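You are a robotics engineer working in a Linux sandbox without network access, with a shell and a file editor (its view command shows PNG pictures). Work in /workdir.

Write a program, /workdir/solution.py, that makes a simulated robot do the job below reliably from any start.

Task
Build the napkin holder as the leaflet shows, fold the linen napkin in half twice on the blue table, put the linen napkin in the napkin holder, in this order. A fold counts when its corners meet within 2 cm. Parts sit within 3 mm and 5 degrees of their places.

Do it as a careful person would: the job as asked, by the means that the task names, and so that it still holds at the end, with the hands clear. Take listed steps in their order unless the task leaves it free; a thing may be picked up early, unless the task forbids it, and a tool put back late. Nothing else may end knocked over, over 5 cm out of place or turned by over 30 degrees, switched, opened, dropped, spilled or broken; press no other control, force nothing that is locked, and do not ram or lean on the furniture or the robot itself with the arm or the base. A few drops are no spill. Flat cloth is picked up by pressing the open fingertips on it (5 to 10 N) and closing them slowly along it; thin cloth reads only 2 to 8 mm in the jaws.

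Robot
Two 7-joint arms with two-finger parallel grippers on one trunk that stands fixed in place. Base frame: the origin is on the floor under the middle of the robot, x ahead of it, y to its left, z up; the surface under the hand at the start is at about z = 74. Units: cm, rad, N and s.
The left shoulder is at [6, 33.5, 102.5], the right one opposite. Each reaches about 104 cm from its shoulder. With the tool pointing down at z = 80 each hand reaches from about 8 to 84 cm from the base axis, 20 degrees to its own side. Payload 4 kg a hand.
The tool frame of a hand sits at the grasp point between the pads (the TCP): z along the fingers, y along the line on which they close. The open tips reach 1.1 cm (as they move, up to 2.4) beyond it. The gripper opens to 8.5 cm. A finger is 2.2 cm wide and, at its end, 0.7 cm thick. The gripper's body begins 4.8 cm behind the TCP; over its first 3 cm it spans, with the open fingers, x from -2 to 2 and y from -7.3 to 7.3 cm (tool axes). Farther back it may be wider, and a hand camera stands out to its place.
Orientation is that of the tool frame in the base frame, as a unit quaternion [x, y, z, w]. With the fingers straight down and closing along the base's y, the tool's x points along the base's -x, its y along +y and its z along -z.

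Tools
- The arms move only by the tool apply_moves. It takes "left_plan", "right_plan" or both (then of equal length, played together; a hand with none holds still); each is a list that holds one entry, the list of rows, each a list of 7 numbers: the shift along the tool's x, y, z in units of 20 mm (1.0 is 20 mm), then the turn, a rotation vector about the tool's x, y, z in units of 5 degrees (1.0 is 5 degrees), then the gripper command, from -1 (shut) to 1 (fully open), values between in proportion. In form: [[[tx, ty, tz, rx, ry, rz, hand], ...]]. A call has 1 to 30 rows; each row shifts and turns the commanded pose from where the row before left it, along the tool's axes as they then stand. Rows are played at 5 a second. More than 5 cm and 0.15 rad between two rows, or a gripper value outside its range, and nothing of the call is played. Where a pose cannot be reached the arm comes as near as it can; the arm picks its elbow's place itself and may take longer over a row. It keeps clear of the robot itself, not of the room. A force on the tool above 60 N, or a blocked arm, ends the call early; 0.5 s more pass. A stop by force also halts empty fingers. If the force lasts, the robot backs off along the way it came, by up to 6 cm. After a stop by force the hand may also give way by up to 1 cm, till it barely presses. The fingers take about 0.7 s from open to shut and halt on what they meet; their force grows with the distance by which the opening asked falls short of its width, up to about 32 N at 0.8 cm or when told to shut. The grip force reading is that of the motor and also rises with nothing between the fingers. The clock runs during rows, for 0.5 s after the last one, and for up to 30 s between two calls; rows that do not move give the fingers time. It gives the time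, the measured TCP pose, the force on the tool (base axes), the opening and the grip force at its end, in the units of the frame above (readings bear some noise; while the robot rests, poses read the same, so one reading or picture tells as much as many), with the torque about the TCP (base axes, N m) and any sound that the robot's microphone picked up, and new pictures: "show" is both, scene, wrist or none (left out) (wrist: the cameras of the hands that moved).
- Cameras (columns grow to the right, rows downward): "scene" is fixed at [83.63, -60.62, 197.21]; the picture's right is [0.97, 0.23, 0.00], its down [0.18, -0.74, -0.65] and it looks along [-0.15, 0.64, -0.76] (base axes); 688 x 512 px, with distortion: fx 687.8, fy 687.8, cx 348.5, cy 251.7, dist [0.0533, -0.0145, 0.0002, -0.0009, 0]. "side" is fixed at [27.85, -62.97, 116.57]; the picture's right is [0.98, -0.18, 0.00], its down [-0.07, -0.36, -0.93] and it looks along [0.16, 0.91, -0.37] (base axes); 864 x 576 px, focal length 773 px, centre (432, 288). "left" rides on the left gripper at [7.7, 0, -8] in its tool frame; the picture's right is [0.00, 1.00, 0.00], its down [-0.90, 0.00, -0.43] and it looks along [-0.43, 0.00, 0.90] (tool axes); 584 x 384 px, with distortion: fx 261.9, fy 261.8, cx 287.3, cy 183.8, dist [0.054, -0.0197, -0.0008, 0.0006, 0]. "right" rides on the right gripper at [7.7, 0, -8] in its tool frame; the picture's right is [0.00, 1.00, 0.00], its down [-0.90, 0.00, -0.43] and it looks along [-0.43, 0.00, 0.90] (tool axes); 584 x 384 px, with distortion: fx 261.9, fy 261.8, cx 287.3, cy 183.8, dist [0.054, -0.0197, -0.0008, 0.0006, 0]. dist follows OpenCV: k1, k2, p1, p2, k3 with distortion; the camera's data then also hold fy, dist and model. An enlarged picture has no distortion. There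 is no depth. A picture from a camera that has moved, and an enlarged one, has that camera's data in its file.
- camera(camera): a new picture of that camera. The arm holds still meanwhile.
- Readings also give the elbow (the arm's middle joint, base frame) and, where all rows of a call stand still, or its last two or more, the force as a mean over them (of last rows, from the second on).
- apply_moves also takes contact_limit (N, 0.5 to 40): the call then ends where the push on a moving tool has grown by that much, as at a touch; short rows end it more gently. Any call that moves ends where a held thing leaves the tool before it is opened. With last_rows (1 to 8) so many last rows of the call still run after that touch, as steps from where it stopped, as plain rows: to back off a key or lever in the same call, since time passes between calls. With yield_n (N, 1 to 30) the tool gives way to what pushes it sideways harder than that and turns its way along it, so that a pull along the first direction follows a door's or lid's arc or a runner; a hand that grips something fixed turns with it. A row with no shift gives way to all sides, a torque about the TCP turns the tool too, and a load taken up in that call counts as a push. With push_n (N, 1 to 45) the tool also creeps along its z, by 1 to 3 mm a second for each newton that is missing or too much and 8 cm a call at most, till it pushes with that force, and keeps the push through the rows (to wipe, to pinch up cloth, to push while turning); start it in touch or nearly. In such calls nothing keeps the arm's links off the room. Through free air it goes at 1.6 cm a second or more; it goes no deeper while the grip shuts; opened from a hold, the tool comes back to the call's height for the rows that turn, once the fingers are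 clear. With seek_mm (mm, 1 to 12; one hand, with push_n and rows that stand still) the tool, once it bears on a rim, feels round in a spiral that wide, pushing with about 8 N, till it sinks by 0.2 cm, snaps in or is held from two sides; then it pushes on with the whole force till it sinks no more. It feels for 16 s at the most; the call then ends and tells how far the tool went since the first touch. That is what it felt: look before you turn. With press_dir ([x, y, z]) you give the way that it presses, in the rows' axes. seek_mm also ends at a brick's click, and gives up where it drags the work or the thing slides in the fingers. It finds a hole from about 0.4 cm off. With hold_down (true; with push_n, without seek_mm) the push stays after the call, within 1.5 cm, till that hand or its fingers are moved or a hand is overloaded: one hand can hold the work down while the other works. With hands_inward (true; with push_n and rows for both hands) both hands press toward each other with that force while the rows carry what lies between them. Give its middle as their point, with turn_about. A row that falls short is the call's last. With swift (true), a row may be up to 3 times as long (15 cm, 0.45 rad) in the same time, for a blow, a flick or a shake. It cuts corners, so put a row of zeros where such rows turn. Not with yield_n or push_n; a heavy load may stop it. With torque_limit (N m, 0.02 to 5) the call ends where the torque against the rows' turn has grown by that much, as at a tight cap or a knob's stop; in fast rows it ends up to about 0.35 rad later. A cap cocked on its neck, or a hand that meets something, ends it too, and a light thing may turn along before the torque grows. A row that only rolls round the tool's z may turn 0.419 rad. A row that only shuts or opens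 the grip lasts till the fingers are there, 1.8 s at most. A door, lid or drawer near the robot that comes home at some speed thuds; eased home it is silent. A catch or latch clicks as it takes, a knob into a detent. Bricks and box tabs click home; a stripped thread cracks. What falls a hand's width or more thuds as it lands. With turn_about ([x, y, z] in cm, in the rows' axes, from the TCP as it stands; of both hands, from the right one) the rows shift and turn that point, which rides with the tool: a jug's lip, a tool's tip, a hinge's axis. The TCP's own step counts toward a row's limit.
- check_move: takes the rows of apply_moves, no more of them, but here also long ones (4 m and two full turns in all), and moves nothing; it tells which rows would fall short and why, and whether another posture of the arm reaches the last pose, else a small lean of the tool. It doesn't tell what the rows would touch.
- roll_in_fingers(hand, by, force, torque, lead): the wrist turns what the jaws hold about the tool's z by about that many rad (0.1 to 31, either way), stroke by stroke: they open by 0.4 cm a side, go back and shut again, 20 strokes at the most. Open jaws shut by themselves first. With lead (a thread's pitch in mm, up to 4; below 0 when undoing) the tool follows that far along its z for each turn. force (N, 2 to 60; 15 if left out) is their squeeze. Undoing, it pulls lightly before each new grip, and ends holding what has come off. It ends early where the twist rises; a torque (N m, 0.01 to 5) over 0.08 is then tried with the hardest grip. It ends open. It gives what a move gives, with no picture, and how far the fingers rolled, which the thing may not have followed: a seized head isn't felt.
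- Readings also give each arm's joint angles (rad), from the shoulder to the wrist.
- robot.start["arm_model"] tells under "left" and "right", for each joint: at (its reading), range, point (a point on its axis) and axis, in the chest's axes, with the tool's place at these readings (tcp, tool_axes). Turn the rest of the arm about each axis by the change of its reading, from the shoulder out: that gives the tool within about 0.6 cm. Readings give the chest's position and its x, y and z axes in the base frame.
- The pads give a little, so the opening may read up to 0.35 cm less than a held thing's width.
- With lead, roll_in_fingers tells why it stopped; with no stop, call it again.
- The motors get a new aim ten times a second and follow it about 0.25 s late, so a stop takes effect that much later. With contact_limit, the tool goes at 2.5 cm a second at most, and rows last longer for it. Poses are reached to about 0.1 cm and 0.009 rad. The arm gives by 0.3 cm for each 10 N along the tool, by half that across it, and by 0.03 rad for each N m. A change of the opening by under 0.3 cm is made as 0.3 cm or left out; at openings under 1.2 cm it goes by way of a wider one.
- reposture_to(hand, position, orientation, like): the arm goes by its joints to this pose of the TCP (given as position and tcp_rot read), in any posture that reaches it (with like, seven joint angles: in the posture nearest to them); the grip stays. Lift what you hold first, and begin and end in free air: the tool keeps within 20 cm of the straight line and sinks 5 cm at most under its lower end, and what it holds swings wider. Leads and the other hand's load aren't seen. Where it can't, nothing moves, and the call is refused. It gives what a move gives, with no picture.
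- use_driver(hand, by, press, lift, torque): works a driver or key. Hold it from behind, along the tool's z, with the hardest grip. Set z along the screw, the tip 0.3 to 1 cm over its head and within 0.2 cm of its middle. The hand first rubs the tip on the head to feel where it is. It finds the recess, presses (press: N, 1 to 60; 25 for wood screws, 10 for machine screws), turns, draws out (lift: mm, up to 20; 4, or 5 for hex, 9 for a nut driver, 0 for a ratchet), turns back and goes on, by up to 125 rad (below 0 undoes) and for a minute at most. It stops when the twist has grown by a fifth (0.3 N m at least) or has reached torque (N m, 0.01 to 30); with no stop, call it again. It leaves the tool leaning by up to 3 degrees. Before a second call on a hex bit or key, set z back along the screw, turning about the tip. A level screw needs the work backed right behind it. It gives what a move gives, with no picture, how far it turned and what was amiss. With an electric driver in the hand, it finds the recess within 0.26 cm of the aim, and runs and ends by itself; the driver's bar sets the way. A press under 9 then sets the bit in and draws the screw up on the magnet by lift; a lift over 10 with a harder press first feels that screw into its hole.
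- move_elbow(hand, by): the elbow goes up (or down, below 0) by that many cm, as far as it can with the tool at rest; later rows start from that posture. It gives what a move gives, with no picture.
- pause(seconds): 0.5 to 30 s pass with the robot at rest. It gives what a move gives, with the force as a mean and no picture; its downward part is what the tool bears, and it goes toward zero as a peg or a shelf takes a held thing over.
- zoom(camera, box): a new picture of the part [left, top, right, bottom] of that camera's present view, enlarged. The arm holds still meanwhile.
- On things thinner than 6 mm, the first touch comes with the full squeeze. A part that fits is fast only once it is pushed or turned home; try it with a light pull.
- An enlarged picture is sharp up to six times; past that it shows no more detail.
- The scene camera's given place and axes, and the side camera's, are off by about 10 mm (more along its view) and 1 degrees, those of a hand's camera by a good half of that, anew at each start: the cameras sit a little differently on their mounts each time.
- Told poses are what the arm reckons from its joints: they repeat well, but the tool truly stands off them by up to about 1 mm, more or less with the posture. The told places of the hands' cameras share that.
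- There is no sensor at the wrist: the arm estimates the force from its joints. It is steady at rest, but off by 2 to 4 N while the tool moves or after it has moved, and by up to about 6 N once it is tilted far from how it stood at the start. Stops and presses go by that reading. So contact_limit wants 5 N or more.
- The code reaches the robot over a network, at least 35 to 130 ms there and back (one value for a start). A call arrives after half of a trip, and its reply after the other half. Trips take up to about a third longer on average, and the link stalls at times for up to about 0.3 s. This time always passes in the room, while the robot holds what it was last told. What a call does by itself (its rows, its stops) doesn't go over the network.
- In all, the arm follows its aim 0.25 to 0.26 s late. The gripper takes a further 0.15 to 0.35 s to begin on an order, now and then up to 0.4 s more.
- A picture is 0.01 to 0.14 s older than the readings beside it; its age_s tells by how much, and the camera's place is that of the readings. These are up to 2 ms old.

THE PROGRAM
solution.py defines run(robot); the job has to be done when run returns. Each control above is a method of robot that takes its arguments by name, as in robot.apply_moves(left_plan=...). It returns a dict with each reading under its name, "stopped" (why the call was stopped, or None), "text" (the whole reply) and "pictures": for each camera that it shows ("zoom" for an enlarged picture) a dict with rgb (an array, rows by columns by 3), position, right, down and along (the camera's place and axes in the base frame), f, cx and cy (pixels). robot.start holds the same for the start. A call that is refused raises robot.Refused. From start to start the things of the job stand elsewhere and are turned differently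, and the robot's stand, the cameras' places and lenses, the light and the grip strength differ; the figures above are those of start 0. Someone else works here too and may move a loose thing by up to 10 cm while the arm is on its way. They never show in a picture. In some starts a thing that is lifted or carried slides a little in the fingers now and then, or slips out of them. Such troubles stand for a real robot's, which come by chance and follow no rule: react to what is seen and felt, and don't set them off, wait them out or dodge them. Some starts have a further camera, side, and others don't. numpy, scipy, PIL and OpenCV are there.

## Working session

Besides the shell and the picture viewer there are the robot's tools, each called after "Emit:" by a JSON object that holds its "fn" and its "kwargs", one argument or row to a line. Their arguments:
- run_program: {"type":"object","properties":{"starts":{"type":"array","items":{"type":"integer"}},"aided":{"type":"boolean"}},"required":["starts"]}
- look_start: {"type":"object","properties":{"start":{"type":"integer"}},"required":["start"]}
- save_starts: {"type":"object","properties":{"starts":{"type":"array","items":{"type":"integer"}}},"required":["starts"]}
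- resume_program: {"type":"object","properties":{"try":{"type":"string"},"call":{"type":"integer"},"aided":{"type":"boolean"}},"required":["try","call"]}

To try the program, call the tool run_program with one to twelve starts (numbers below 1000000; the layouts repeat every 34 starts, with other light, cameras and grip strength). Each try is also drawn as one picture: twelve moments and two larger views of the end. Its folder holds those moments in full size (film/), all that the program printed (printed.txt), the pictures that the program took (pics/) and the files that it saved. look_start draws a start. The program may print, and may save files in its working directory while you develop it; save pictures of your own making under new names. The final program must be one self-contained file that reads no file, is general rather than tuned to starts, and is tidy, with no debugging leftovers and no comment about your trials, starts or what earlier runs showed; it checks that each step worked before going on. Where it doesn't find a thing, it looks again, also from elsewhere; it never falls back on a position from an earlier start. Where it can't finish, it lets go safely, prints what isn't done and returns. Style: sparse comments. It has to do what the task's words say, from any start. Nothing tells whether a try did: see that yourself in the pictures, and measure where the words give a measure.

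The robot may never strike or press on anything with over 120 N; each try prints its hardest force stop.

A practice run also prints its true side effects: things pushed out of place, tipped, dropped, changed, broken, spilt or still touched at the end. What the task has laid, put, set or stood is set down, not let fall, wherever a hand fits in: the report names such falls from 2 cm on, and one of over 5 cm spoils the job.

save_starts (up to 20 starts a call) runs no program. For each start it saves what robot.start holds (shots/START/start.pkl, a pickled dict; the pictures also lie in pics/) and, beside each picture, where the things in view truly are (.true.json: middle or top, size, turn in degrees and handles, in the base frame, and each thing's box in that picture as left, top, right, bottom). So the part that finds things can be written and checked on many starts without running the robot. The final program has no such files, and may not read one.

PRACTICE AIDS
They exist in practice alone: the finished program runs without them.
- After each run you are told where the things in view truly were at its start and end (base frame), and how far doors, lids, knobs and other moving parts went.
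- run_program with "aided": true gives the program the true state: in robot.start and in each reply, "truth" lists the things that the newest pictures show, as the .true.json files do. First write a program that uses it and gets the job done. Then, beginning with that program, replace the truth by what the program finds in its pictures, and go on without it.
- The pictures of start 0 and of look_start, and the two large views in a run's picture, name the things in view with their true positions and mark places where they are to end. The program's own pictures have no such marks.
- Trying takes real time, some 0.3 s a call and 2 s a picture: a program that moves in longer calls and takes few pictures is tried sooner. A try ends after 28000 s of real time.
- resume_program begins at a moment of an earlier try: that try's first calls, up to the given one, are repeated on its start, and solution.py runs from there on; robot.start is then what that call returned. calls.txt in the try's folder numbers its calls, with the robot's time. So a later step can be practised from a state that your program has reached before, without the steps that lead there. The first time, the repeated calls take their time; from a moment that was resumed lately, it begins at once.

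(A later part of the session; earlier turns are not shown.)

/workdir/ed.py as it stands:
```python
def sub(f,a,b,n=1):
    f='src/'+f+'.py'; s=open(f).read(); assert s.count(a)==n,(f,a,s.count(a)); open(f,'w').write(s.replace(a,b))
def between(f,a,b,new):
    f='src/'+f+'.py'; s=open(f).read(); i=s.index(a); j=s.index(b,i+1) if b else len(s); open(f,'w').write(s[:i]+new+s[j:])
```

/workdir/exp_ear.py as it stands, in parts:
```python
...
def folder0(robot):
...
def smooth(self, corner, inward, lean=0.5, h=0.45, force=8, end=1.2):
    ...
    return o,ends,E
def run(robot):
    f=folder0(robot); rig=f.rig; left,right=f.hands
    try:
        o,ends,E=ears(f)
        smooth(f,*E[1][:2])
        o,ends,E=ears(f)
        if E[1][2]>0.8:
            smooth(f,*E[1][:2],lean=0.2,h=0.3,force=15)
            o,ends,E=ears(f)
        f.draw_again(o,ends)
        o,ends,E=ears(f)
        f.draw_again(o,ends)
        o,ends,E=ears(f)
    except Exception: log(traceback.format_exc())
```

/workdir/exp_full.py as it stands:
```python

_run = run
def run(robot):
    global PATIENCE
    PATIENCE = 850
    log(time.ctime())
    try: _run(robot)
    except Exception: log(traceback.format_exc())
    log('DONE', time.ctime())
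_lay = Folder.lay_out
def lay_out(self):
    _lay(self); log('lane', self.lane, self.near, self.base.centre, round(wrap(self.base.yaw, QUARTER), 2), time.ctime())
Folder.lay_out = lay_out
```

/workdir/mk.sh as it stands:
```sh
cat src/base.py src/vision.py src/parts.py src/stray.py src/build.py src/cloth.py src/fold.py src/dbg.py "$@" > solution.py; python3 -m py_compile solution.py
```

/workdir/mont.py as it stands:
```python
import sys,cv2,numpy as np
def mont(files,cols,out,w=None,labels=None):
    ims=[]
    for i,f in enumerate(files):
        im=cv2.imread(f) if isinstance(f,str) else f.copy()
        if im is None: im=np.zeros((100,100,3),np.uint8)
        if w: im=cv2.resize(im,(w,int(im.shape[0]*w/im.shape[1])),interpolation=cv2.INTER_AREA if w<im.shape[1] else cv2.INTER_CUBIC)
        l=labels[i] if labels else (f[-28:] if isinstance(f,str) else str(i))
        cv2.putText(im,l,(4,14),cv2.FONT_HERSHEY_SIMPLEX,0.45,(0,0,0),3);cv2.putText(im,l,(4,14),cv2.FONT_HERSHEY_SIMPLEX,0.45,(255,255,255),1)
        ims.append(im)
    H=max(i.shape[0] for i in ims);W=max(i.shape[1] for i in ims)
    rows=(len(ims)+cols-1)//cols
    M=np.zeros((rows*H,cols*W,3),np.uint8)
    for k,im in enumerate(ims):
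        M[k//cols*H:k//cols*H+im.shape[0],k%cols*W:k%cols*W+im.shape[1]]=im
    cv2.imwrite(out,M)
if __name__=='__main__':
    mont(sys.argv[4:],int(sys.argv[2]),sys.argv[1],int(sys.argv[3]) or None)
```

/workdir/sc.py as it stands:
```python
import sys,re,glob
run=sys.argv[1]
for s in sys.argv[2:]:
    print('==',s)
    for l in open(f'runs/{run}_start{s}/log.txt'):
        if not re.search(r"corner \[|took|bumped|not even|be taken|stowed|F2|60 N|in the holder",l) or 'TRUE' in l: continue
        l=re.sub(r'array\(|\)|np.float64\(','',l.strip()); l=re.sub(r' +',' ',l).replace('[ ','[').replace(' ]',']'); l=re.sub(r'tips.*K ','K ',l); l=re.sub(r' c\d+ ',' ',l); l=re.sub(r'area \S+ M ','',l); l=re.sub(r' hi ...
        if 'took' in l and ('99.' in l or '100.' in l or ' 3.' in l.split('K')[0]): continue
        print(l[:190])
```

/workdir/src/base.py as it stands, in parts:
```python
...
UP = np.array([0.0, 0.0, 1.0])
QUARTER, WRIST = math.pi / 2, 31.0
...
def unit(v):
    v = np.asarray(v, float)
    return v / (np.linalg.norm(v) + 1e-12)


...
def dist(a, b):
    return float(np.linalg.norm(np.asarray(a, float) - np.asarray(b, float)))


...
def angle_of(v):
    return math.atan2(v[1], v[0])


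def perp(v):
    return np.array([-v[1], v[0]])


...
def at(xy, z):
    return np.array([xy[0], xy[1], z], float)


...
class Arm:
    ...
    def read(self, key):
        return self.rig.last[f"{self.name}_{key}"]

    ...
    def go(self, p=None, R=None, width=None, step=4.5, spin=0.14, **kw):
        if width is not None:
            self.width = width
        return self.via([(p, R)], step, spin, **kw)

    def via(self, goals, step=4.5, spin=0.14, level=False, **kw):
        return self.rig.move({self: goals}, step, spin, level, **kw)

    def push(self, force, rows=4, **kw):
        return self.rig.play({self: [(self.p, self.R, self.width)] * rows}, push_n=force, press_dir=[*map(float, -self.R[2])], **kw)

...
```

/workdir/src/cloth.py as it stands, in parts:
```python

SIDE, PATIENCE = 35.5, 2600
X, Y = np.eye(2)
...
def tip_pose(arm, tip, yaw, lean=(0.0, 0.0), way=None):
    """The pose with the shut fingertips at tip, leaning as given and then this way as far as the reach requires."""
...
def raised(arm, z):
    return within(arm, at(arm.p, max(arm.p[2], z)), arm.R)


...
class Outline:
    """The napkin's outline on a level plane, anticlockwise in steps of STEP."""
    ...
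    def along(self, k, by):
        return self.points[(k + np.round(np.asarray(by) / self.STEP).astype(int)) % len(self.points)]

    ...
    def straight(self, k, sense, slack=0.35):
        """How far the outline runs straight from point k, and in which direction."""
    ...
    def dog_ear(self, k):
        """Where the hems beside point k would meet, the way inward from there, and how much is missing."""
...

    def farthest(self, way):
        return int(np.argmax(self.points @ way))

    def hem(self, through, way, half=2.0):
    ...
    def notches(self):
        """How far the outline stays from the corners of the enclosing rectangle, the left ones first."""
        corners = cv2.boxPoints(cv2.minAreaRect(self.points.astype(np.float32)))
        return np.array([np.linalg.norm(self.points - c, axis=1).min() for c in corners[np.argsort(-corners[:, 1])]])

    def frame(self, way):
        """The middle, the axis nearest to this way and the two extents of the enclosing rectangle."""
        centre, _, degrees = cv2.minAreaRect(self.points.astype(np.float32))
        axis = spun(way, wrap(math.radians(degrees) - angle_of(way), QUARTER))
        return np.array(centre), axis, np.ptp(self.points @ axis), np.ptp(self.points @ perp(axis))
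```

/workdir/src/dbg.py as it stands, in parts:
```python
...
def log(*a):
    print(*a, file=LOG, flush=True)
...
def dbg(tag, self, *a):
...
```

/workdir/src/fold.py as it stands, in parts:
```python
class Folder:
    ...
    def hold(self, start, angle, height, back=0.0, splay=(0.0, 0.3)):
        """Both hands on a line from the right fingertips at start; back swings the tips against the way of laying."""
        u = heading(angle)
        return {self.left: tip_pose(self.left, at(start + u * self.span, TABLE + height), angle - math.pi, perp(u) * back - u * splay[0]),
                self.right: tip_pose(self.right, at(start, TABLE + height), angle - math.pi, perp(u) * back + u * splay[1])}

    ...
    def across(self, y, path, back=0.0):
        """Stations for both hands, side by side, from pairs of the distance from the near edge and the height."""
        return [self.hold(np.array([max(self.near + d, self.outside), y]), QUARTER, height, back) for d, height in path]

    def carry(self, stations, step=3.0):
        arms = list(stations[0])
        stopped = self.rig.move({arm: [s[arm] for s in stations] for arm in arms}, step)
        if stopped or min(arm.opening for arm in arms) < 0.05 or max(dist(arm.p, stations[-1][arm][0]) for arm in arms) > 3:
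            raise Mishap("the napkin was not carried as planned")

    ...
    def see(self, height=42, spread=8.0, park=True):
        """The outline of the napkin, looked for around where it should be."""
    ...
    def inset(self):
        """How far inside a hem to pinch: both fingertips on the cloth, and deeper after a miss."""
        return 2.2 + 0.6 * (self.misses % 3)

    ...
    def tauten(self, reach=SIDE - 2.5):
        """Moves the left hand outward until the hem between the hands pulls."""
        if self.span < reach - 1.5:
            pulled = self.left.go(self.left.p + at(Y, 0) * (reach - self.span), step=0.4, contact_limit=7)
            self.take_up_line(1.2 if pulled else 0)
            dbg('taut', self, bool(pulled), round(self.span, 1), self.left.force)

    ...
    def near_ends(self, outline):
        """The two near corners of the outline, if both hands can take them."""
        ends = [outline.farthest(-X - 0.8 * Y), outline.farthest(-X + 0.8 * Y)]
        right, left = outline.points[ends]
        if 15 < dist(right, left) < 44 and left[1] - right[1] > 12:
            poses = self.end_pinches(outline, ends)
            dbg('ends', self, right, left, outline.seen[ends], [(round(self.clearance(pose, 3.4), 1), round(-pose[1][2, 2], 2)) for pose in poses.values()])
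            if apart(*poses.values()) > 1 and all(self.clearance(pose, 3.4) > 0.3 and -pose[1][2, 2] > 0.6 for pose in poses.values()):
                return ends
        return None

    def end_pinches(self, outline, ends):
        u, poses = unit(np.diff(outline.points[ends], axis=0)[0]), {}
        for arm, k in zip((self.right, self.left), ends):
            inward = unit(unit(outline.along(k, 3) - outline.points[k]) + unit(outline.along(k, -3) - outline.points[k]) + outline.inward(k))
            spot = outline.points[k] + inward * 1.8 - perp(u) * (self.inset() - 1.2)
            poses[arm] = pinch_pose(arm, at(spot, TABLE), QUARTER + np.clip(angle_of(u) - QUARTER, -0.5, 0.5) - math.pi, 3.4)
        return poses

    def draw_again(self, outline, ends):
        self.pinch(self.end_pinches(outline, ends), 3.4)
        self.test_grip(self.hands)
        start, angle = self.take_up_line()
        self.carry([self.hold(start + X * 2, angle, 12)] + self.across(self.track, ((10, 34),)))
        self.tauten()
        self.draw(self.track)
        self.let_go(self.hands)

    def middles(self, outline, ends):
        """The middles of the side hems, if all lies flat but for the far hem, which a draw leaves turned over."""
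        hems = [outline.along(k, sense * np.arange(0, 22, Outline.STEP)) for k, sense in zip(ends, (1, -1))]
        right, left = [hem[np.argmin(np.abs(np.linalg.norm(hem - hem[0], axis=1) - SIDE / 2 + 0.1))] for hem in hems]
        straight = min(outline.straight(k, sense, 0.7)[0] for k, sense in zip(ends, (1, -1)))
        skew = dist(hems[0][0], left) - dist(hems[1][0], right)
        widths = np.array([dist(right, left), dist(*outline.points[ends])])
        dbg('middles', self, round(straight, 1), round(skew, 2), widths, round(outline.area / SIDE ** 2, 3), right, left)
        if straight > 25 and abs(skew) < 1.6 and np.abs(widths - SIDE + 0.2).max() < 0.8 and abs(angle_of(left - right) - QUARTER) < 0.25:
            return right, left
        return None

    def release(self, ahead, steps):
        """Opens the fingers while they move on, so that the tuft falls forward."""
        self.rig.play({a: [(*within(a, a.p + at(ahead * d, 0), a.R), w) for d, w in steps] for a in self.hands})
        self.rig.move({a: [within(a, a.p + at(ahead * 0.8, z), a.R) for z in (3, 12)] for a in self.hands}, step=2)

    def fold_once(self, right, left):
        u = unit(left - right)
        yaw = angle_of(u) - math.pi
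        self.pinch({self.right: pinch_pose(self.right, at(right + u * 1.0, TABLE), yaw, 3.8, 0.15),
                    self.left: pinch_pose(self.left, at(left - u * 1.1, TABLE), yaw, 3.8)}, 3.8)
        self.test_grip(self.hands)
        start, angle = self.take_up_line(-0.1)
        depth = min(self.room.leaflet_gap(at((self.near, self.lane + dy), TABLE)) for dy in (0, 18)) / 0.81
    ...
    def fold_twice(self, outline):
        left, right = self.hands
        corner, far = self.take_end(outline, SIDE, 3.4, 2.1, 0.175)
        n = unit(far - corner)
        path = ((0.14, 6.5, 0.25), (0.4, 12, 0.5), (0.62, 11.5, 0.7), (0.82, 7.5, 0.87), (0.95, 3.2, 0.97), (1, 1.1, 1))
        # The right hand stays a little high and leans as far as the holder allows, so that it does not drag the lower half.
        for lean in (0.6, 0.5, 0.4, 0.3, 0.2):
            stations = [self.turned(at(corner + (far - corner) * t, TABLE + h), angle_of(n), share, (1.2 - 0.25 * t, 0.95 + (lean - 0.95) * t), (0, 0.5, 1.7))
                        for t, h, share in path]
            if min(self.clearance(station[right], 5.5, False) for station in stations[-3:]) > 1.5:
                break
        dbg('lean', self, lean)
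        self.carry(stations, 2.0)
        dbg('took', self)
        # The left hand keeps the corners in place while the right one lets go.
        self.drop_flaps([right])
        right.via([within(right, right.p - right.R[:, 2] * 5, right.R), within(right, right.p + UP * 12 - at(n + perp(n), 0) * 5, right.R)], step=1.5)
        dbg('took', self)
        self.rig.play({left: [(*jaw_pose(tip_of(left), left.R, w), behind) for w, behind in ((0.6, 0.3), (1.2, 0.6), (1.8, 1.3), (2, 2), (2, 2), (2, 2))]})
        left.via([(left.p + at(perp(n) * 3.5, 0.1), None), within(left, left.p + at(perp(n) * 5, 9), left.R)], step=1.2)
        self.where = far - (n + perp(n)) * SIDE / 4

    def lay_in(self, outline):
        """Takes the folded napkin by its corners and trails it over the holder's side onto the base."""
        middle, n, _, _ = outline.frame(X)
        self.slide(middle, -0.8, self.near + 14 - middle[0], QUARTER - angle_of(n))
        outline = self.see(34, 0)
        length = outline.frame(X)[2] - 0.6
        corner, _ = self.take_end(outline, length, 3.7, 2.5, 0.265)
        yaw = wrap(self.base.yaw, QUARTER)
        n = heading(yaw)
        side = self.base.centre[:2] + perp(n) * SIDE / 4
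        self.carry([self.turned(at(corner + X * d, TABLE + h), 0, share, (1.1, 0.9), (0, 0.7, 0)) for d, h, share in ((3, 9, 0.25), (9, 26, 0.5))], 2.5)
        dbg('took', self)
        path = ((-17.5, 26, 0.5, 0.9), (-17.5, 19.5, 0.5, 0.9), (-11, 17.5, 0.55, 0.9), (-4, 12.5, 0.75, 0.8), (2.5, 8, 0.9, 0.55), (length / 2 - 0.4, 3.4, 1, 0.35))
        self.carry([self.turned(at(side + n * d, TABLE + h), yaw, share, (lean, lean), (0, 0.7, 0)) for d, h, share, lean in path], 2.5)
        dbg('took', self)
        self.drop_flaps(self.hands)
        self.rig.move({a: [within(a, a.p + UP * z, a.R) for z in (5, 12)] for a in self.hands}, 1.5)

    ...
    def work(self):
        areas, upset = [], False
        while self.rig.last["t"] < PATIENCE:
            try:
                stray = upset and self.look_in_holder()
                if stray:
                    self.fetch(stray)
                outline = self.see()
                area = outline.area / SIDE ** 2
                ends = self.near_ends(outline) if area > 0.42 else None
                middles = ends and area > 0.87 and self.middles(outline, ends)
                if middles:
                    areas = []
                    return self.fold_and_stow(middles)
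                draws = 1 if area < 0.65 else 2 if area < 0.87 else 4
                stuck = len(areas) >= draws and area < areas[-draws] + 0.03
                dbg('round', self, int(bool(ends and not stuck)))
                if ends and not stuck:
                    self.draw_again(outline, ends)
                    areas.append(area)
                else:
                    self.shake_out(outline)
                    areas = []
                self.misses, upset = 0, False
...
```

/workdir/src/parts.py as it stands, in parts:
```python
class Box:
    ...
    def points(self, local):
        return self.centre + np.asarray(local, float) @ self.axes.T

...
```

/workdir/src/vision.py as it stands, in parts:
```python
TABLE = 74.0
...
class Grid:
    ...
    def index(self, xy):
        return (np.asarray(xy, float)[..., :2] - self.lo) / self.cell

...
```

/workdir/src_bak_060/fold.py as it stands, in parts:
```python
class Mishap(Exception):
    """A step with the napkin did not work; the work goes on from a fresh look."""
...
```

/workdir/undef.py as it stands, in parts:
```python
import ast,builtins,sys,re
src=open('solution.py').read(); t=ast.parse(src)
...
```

```bash
cd /workdir; python3 sc.py 071 103 115 | cut -c1-200; grep -n "took\|bumped" runs/071_start103/log.txt | cut -c1-200 | tail -4; python3 mont.py v/a.png 3 560 runs/071_start103/v087.png runs/071_start103/v088.png runs/071_start103/v089.png runs/071_start103/v090.png runs/071_start115/v074.png runs/071_start115/v075.png
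```

```text
== 103
[788s v87] corner [31.33 42.93] [66.83 42.73] 17.7 [3.2 3.3]
[806s v88] took w 0.16 0.24 K [[32.3,42.8,76.0],[31.1,40.7,75.3],[63.8,39.5,74.1],[67.3,42.6,74.1]] top 76.3
[829s v89] corner [31.25 42.94] [66.75 42.72] 17.85 [3.28 3.39]
[848s v90] took w 0.16 0.24 K [[32.2,42.6,76.0],[30.9,40.5,75.3],[63.7,39.5,74.1],[67.2,42.6,74.1]] top 76.4
[872s v91] corner [31.08 42.79] [66.58 42.58] 17.85 [3.45 3.55]
[890s v92] took w 0.16 0.24 K [[32.1,42.6,76.1],[30.8,40.3,75.3],[63.6,39.5,74.1],[67.1,42.6,74.1]] top 76.3
[913s v93] corner [29.81 42.65] [65.31 43.23] 17.85 [4.72 4.42]
[926s v94] corner [29.89 42.67] [65.39 43.13] 17.87 [4.64 4.4]
[939s v95] corner [29.91 42.64] [65.41 43.24] 18.0 [4.62 4.31]
[939s v95] mishap the napkin's end could not be taken w 8.53 8.08
== 115
[712s v74] corner [31.2 42.6] [66.7 42.6] 17.85 [3.39 3.39]
[732s v75] took w 0.15 0.19 K [[34.5,42.2,76.6],[33.9,42.1,75.7],[66.7,42.6,74.1],[66.9,42.9,74.3]] top 76.6
[756s v76] corner [31.16 43.22] [66.64 42.22] 18.0 [3.43 3.94]
[768s v77] corner [31.22 43.23] [66.7 42.21] 18.0 [3.37 3.88]
[788s v78] took w 0.19 0.19 K [[32.8,42.9,76.0],[32.4,42.5,75.8],[66.6,42.3,74.1],[66.9,42.6,74.3]] top 76.0
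[796s v79] took w 0.19 0.19 K [[65.3,41.7,76.2],[66.4,41.3,76.1],[66.3,42.4,74.1],[66.5,42.8,74.4]] top 78.4
[814s v81] seen [58.52 33.3] a 0.03 size 18.40 18.65 notch [0.88 0.67 0.48 0.33] F2 max 2.0 x [0.1 -0. -0.2 0.] y [-0.1 -0.6 0.1 0.5] z [74.2 75.9 74.1 74.2] top 75.9
[838s v83] seen [48.93 32.52] a -0.03 size 18.73 18.62 notch [0.99 0.39 0.76 0.38] F2 max 2.0 x [0.2 0.4 -0.1 -0.4] y [0.2 -0.1 -0.1 0.1] z [74.2 75.9 74.1 74.1] top 75.9
[853s v84] seen [42.41 32.53] a 0.00 size 14.24 18.45 notch [0.11 0.3 0.47 0.36] F2 max 2.8 x [0.1 0.2 0.1 -0.5] y [0.3 -0. -0.2 -0.] z [73.8 75.8 73. 73.5] top 75.8
[853s v84] corner [30.95 41.4] [49.09 41.43] 17.7 [3.63 3.63]
[871s v85] took w 0.3 0.42 K [[32.4,41.6,76.3],[32.8,41.3,76.2],[32.0,41.0,76.0],[31.8,41.3,76.2]] top 76.6
[882s v87] took w 0.34 0.42 K [[61.2,13.5,80.4],[60.8,13.6,79.9],[61.9,12.6,79.9],[61.9,12.8,80.2]] top 80.4
[896s v88] stowed area 0.259 size 18.40 18.50 off [0.94 0.83] out 10.6 F2 max 0.9 x [-0.1 -0.1 0. 0.2] y [0.3 -0.1 -0.2 -0.2] z [76.3 75.9 76.8 76.3] top 77.0
131:[806s c437 v88] took w 0.16 0.24 tips [32.54 40.79 75.21] [32.47 27.35 75.17] K [[32.3,42.8,76.0],[31.1,40.7,75.3],[63.8,39.5,74.1],[67.3,42.6,74.1]] top 76.3
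134:[848s c455 v90] took w 0.16 0.24 tips [32.49 40.72 75.19] [32.5  27.23 75.23] K [[32.2,42.6,76.0],[30.9,40.5,75.3],[63.7,39.5,74.1],[67.2,42.6,74.1]] top 76.4
137:[890s c473 v92] took w 0.16 0.24 tips [32.53 40.58 75.26] [32.52 27.06 75.26] K [[32.1,42.6,76.1],[30.8,40.3,75.3],[63.6,39.5,74.1],[67.1,42.6,74.1]] top 76.3
```

View /workdir/v/a.png

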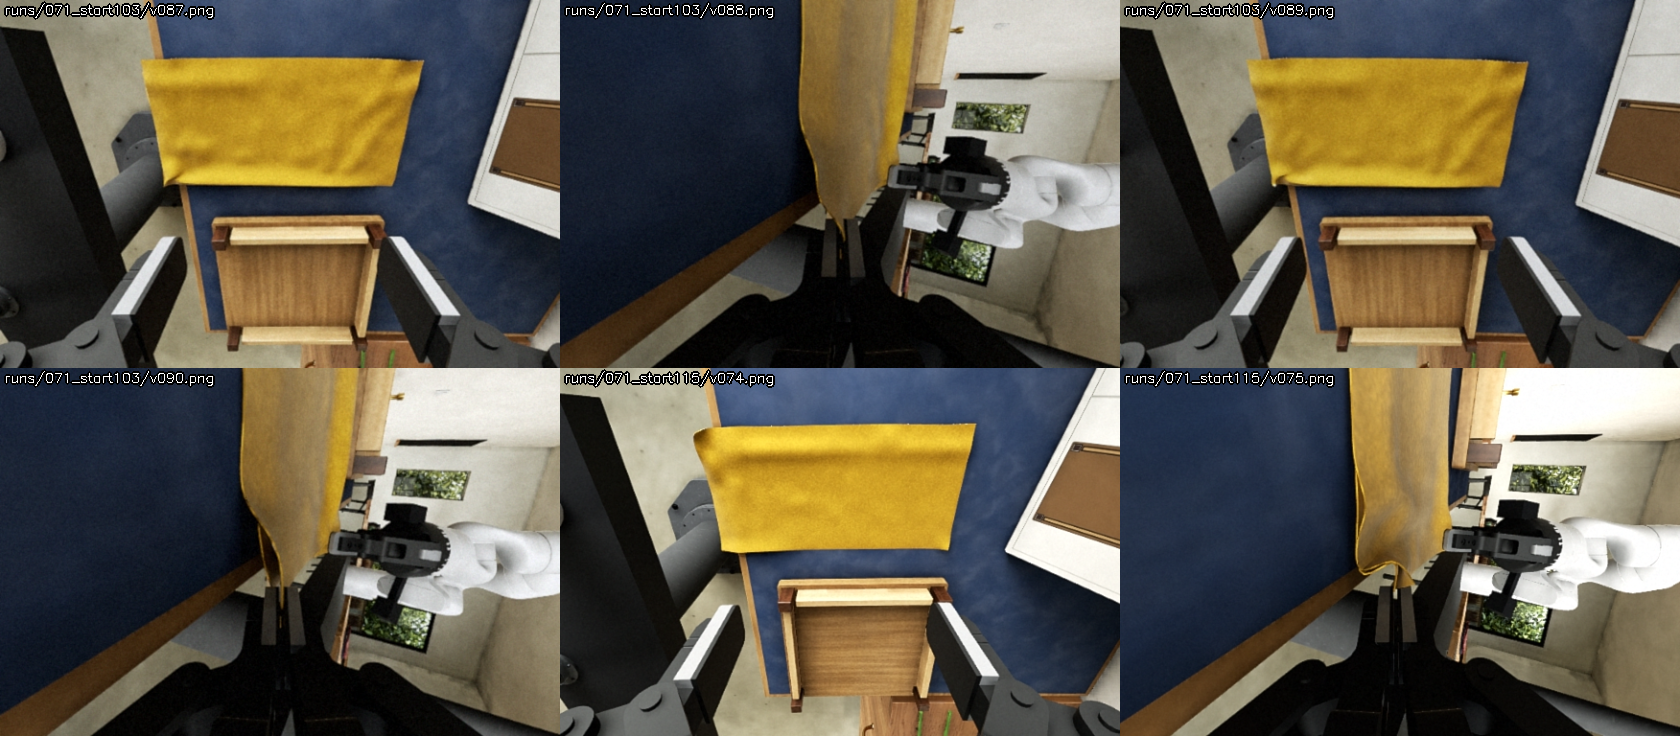

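```bash
cd /workdir; cat > e6.py <<'EOF'
from ed import *
sub('cloth', "SIDE, PATIENCE = 35.5, 2600", "SIDE, DOG_EAR, PATIENCE = 35.5, 0.9, 2600")
sub('cloth', '''    def farthest(self, way):
        return int(np.argmax(self.points @ way))
''', '''    def near_corners(self):
        return [int(np.argmax(self.points @ (-1, side))) for side in (-0.8, 0.8)]
''')
sub('fold', "        ends = [outline.farthest(-X - 0.8 * Y), outline.farthest(-X + 0.8 * Y)]\n", "        ends = outline.near_corners()\n")
sub('fold', '''            spot = outline.points[k] + inward * 1.8 - perp(u) * (self.inset() - 1.2)
''', '''            spot = outline.points[k] + inward * 1.8 - perp(u) * (self.inset() - 1.2)
            corner, diagonal, missing = outline.dog_ear(k)
            if missing > DOG_EAR:
                # A pinch on a creased corner would crease it more.
                spot = corner + u * np.sign(u @ diagonal) * 5 - perp(u) * self.inset()
''')
sub('fold', '''    def draw_again(self, outline, ends):''', '''    def smooth(self, outline):
        """Strokes dog-ears at the near corners open with the shut fingertips and presses them flat; tells whether there were any."""
        left, found = self.left, False
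        for corner, inward, missing in map(outline.dog_ear, outline.near_corners()):
            poses = [tip_pose(left, at(corner + inward * d, TABLE + h), angle_of(inward) - QUARTER, -inward * 0.5)
                     for d, h in ((7, 10), (7, 2), (5.5, 0.45), (1.2, 0.45))]
            if missing > DOG_EAR and corner[0] > self.near and min(map(self.clearance, poses)) > 0.8:
                dbg('smooth', self, corner, missing)
                left.width, found = 0, True
                left.via([raised(left, 86)] + poses[:2])
                left.via(poses[2:], step=0.8)
                left.push(8, rows=8)
                left.go(left.p + UP * 4, step=1.5)
        return found

    def draw_again(self, outline, ends):''')
sub('fold', '''        self.carry([self.hold(start + X * 2, angle, 12)] + self.across(self.track, ((10, 34),)))
        self.tauten()
''', '''        self.carry([self.hold(start + X * 2, angle, 12)] + self.across(self.track, ((10, 34),)))
        if max(outline.dog_ear(k)[2] for k in ends) <= DOG_EAR:
            self.tauten()
''')
between('fold', '    def middles(self, outline, ends):', '    def release(self, ahead, steps):', '''    def middles(self, outline, ends):
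        """Where to pinch the side hems, if all lies flat but for the far hem, which a draw leaves turned over."""
        corners, hems = [], []
        for k, sense in zip(ends, (1, -1)):
            corner, inward, missing = outline.dog_ear(k)
            start = (k + sense * 12 * (missing > DOG_EAR)) % len(outline.points)
            dbg('hem', self, round(missing, 2), round(outline.straight(start, sense, 0.7)[0], 1))
            if missing > 1.55 or outline.straight(start, sense, 0.7)[0] < 24:
                return None
            corners.append(corner + inward * 0.35 if missing > DOG_EAR else outline.points[k])
            hems.append(outline.along(start, sense * np.arange(0, 22, Outline.STEP)))

        def halfway(shift):
            return [hem[np.argmin(np.abs(np.linalg.norm(hem - corner, axis=1) - SIDE / 2 + 0.1 - shift * side))]
                    for hem, corner, side in zip(hems, corners, (1, -1))]
        right, left = halfway(0)
        skew, widths = dist(corners[0], left) - dist(corners[1], right), np.array([dist(right, left), dist(*corners)])
        dbg('middles', self, 0, round(skew, 2), widths, round(outline.area / SIDE ** 2, 3), right, left)
        if abs(skew) < 1.6 and np.abs(widths - SIDE + 0.2).max() < 0.8 and abs(angle_of(left - right) - QUARTER) < 0.25:
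            # A slanted crease makes up for the shear in the cloth.
            return halfway(np.clip(0.35 * skew - 0.15, -0.45, 0.25))
        return None

''')
sub('fold', '''        n = unit(far - corner)
        path = ((0.14''', '''        n = unit(far - corner)
        far = far - n * 0.35 + perp(n) * 0.2
        path = ((0.14''')
sub('fold', '''        outline = self.see(34, 0)
        length = outline.frame(X)[2] - 0.6
''', '''        outline = self.see(34, 0)
        if outline.notches().max() > 1.4:
            raise Mishap("the napkin's corners do not meet")
        length = outline.frame(X)[2] - 0.6
''')
sub('fold', "        areas, upset = [], False\n", "        areas, upset, creased = [], False, False\n")
sub('fold', '''                outline = self.see()
                area = outline.area / SIDE ** 2
                ends = self.near_ends(outline) if area > 0.42 else None
                middles = ends and area > 0.87 and self.middles(outline, ends)
''', '''                outline = self.see()
                # A corner that was creased before the last draw now lies hidden in the far hem.
                doubtful, creased = creased and 0 < len(areas) < 4, outline.area > 0.75 * SIDE ** 2 and self.smooth(outline)
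                if creased:
                    outline = self.see()
                area = outline.area / SIDE ** 2
                ends = self.near_ends(outline) if area > 0.42 else None
                middles = ends and area > 0.87 and not doubtful and self.middles(outline, ends)
''')
sub('fold', "draws = 1 if area < 0.65 else 2 if area < 0.87 else 4", "draws = 1 if area < 0.65 else 2 if area < 0.87 else 5")
EOF
cat ed.py; python3 e6.py; sh mk.sh exp_full.py; python3 undef.py; grep -n "farthest" src/*.py; sed -n '/def middles/,/def fold_once/p' src/fold.py | head -40
```

```text
def sub(f,a,b,n=1):
    f='src/'+f+'.py'; s=open(f).read(); assert s.count(a)==n,(f,a,s.count(a)); open(f,'w').write(s.replace(a,b))
def between(f,a,b,new):
    f='src/'+f+'.py'; s=open(f).read(); i=s.index(a); j=s.index(b,i+1) if b else len(s); open(f,'w').write(s[:i]+new+s[j:])
undefined set()
self.? set()
unused []
    def middles(self, outline, ends):
        """Where to pinch the side hems, if all lies flat but for the far hem, which a draw leaves turned over."""
        corners, hems = [], []
        for k, sense in zip(ends, (1, -1)):
            corner, inward, missing = outline.dog_ear(k)
            start = (k + sense * 12 * (missing > DOG_EAR)) % len(outline.points)
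            dbg('hem', self, round(missing, 2), round(outline.straight(start, sense, 0.7)[0], 1))
            if missing > 1.55 or outline.straight(start, sense, 0.7)[0] < 24:
                return None
            corners.append(corner + inward * 0.35 if missing > DOG_EAR else outline.points[k])
            hems.append(outline.along(start, sense * np.arange(0, 22, Outline.STEP)))

        def halfway(shift):
            return [hem[np.argmin(np.abs(np.linalg.norm(hem - corner, axis=1) - SIDE / 2 + 0.1 - shift * side))]
                    for hem, corner, side in zip(hems, corners, (1, -1))]
        right, left = halfway(0)
        skew, widths = dist(corners[0], left) - dist(corners[1], right), np.array([dist(right, left), dist(*corners)])
        dbg('middles', self, 0, round(skew, 2), widths, round(outline.area / SIDE ** 2, 3), right, left)
        if abs(skew) < 1.6 and np.abs(widths - SIDE + 0.2).max() < 0.8 and abs(angle_of(left - right) - QUARTER) < 0.25:
            # A slanted crease makes up for the shear in the cloth.
            return halfway(np.clip(0.35 * skew - 0.15, -0.45, 0.25))
        return None

    def release(self, ahead, steps):
        """Opens the fingers while they move on, so that the tuft falls forward."""
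        self.rig.play({a: [(*within(a, a.p + at(ahead * d, 0), a.R), w) for d, w in steps] for a in self.hands})
        self.rig.move({a: [within(a, a.p + at(ahead * 0.8, z), a.R) for z in (3, 12)] for a in self.hands}, step=2)

    def fold_once(self, right, left):
```

```bash
cd /workdir; python3 - <<'EOF'
s=open('exp_ear.py').read()
s=s[:s.index('def smooth(self')]+'''def run(robot):
    global PATIENCE
    PATIENCE=800
    f=folder0(robot)
    try: f.work()
    except Exception: log(traceback.format_exc())
'''
open('exp_ear2.py','w').write(s)
EOF
sh mk.sh exp_ear2.py
```

```text
(no output)
```

Emit:
{"fn": "resume_program", "kwargs": {
  "try": "065_start144",
  "call": 256,
  "aided": true
}}

```text
start 144: the program ran to its end; ended at 711 s after 117 calls; force stops 0; side effects: none; picture: runs/073_start144/film.png
truly, at the start (base frame, cm): napkin holder middle [45.4, 16.2, 74.9], turned -85.0 degrees; corner post middle [46.0, 58.2, 76.4], turned -2.0 degrees; corner post middle [39.3, 68.2, 76.4], turned -81.0 degrees; corner post middle [66.4, 44.1, 76.4], turned 26.0 degrees; corner post middle [50.2, 41.3, 76.4], turned 151.0 degrees; side slat middle [38.1, 52.2, 75.8], turned -81.0 degrees; side slat middle [56.2, 46.8, 75.8], turned -81.0 degrees; side slat middle [61.6, 48.2, 75.8], turned -94.0 degrees; linen napkin middle [46.9, 74.8, 76.0], its own corners [[49.3, 72.6, 74.3], [56.0, 71.7, 74.9], [52.5, 61.8, 74.1], [31.3, 79.6, 74.2]], 31% lying open; blue table top [63.5, 49.0, 74.0], turned 180.0 degrees; napkin holder top [45.4, 16.2, 75.8], turned -85.0 degrees
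truly, at the end (base frame, cm): napkin holder middle [45.6, 5.1, 74.9], turned -89.0 degrees; corner post middle [33.3, 17.1, 77.0], turned 1.0 degrees; corner post middle [57.7, 17.4, 77.0], turned -89.0 degrees; corner post middle [33.6, -7.2, 77.0], turned 1.0 degrees; corner post middle [58.0, -7.0, 77.0], turned -179.0 degrees; side slat middle [57.8, 5.2, 76.7], turned -89.0 degrees; side slat middle [45.5, 17.2, 76.7], turned 1.0 degrees; side slat middle [45.7, -7.1, 76.7], turned -179.0 degrees; linen napkin middle [46.4, 6.5, 76.1], its own corners [[54.6, 14.6, 76.7], [55.7, 14.1, 75.9], [55.4, 14.0, 76.0], [54.8, 14.5, 76.4]], 25% lying open; blue table top [63.5, 49.0, 74.0], turned 180.0 degrees; napkin holder top [45.6, 5.1, 75.8], turned -89.0 degrees; leaflet middle [82.5, 48.7, 87.3], turned -85.0 degrees
```

```bash
cd /workdir; sed -E 's/ +/ /g; s/hidden [0-9]+//; s/pairs.*//; s/tips.*K /K /' runs/073_start144/log.txt | grep -v " ends " | cut -c1-210
```

```text
[446s c4 v1] seen area 0.826 M [51.52 41.5 ] a 0.18 size 32.74 35.90 notch [0.66 2.85 3.48 2.01]  K [[62.4,62.0,74.6],[61.0,27.4,74.6],[40.6,21.1,74.1],[35.5,53.9,75.3]] 
[446s c4 v1] smooth [32.42 55.57] 2.30895057686121
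[461s c12 v3] seen area 0.830 M [51.54 41.49] a 0.19 size 32.78 35.87 notch [0.68 1.52 3.56 1.89]  K [[62.4,62.0,74.6],[61.0,27.4,74.6],[40.6,21.1,74.1],[33.6,55.1,75.8]] 
[461s c12 v3] round 1
[472s c16 v3] pinched r [42.67 23.32 74.14] lean 0.00 F 9.1 w 0.16 l [35.46 51.25 74.08] lean 0.00 F 7.4 w 0.16
[496s c26 v5] seen area 0.900 M [49.25 45.44] a 0.03 size 34.16 35.61 notch [1.38 0.61 2.5 1.16]  K [[31.9,62.6,74.1],[33.5,27.3,74.1],[61.8,29.3,75.6],[65.2,61.8,76.3]] 
[496s c26 v5] round 1
[507s c30 v5] pinched r [36.14 29.09 74.14] lean 0.00 F 7.8 w 0.2 l [34.41 61.06 74.07] lean 0.00 F 7.4 w 0.2
[530s c40 v7] seen area 0.907 M [49.66 45.55] a 0.02 size 32.83 35.81 notch [0.67 0.76 0.41 0.62]  K [[63.3,63.1,76.2],[62.8,29.0,74.9],[33.8,27.8,74.1],[33.4,62.7,74.9]] 
[530s c40 v7] hem 0.3 33.2
[530s c40 v7] hem 0.43 32.4
[530s c40 v7] middles 0 0.35 [35.28 34.53] 0.907 [51.57 28.08] [50.85 63.35]
[541s c44 v7] pinched r [51.62 30.51 74.46] lean 0.31 F 8.5 w 0.2 l [50.96 62.33 74.07] lean 0.00 F 7.4 w 0.2
[549s c48 v8] combed w 0.2 0.2 F1 near [ 0.2 -0.2 0. ] far [ 0. -0.8 1.2] z [74.1 74.1 74.1 75.3]
[557s c50 v9] hung w 0.2 0.16 F1 near [-0.4 0. 0.7] far [-0.8 0.9 -0.2] z [80.1 79.4 80.2 80. ]
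[571s c55 v10] seen area 0.504 M [49.83 35.35] a -0.00 size 36.10 18.26 notch [0.58 0.68 0.43 0.22]  F1 near [-0.1 -0.1 0.1] far [-0.4 0.2 0.9] z [74.2 74.1 74.1 75. ]
[586s c62 v11] seen area 0.447 M [45.85 35.32] a -0.00 size 32.20 18.27 notch [0.03 0.69 0.09 0.2 ]  F1 near [-0.1 -0.1 0.2] far [-0.4 0.2 1. ] z [73.3 73.1 74.1 75.1]
[586s c62 v11] corner [26.09 44.16] [61.59 43.8 ] 17.55 [3.28 3.45]
[605s c70 v12] took w 0.2 0.2 K [[27.1,44.0,76.1],[27.1,43.9,76.0],[61.8,43.7,74.1],[61.4,43.9,75.1]] top 76.1
[605s c70 v12] lean 0.4
[612s c72 v13] took w 0.2 0.2 K [[60.4,43.9,76.3],[61.0,43.8,76.3],[61.8,43.7,74.1],[61.6,44.0,74.3]] top 78.5
[619s c76 v14] took w 0.2 3.2 K [[60.4,43.9,76.3],[61.0,43.8,76.3],[61.8,43.8,74.1],[61.6,44.1,74.4]] top 76.3
[629s c80 v15] seen area 0.255 M [53.35 35.08] a 0.02 size 18.31 18.48 notch [0.55 0.47 0.89 0.38]  F2 max 1.5 x [-0.5 0.1 0.2 0. ] y [ 0.3 0.1 -0.4 -0.1] z [75.2 75.3 74.1 74.5] top 75.5
[633s c83 v16] base 0.79 err [0.02 0.04 0. ] -0 tilt 0/0.0
 STOP stopped in row 1 (left hand): the held thing left the tool; the commanded pose is now the measured one
[652s c91 v17] seen area 0.256 M [43.55 34.52] a -0.03 size 18.45 18.45 notch [0.67 0.66 0.82 0.51]  F2 max 1.4 x [-0.4 -0.2 0.4 0.1] y [-0.4 0.1 0.2 0.1] z [75.1 75.2 74.1 74.5] top 75.4
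[667s c98 v18] seen area 0.201 M [36.89 34.62] a 0.00 size 14.25 18.45 notch [0.31 0.67 0.12 0.44]  F2 max 1.9 x [-0.6 -0.5 1. 0.1] y [-0.4 0.1 0.3 0.1] z [73.7 73.9 72.9 73.4] top 75.4
[667s c98 v18] corner [25.67 43.35] [43.52 43.65] 17.55 [3.7 3.7]
[686s c106 v19] took w 0.36 0.52 K [[26.5,42.9,76.1],[26.6,43.3,76.3],[27.3,43.3,76.0],[27.0,43.3,76.1]] top 76.5
[690s c108 v20] took w 0.36 0.48 K [[34.7,42.8,100.7],[34.8,43.2,100.6],[34.6,43.2,100.3],[34.7,43.1,100.4]] top 101.0
[698s c111 v21] took w 0.4 0.52 K [[53.7,12.3,79.7],[53.3,12.7,79.9],[53.2,12.4,79.8],[53.4,12.4,79.8]] top 79.9
[710s c117 v22] base 0.77 err [0.02 0.02 0. ] -0 tilt 0/0.0
[710s c117 v22] stowed area 0.247 size 17.92 18.17 off [0.5 0.94] out 10.3 F2 max 1.4 x [ 0.3 0.6 -0.5 -0.3] y [-0.3 -0.2 0.3 0.2] z [76. 75.9 76.7 76.4] top 77.1
```

```bash
cd /workdir; sed -i 's/PATIENCE = 850/PATIENCE = 1000/' exp_full.py; sh mk.sh exp_full.py; cp -r src src_bak_074
```

```text
(no output)
```

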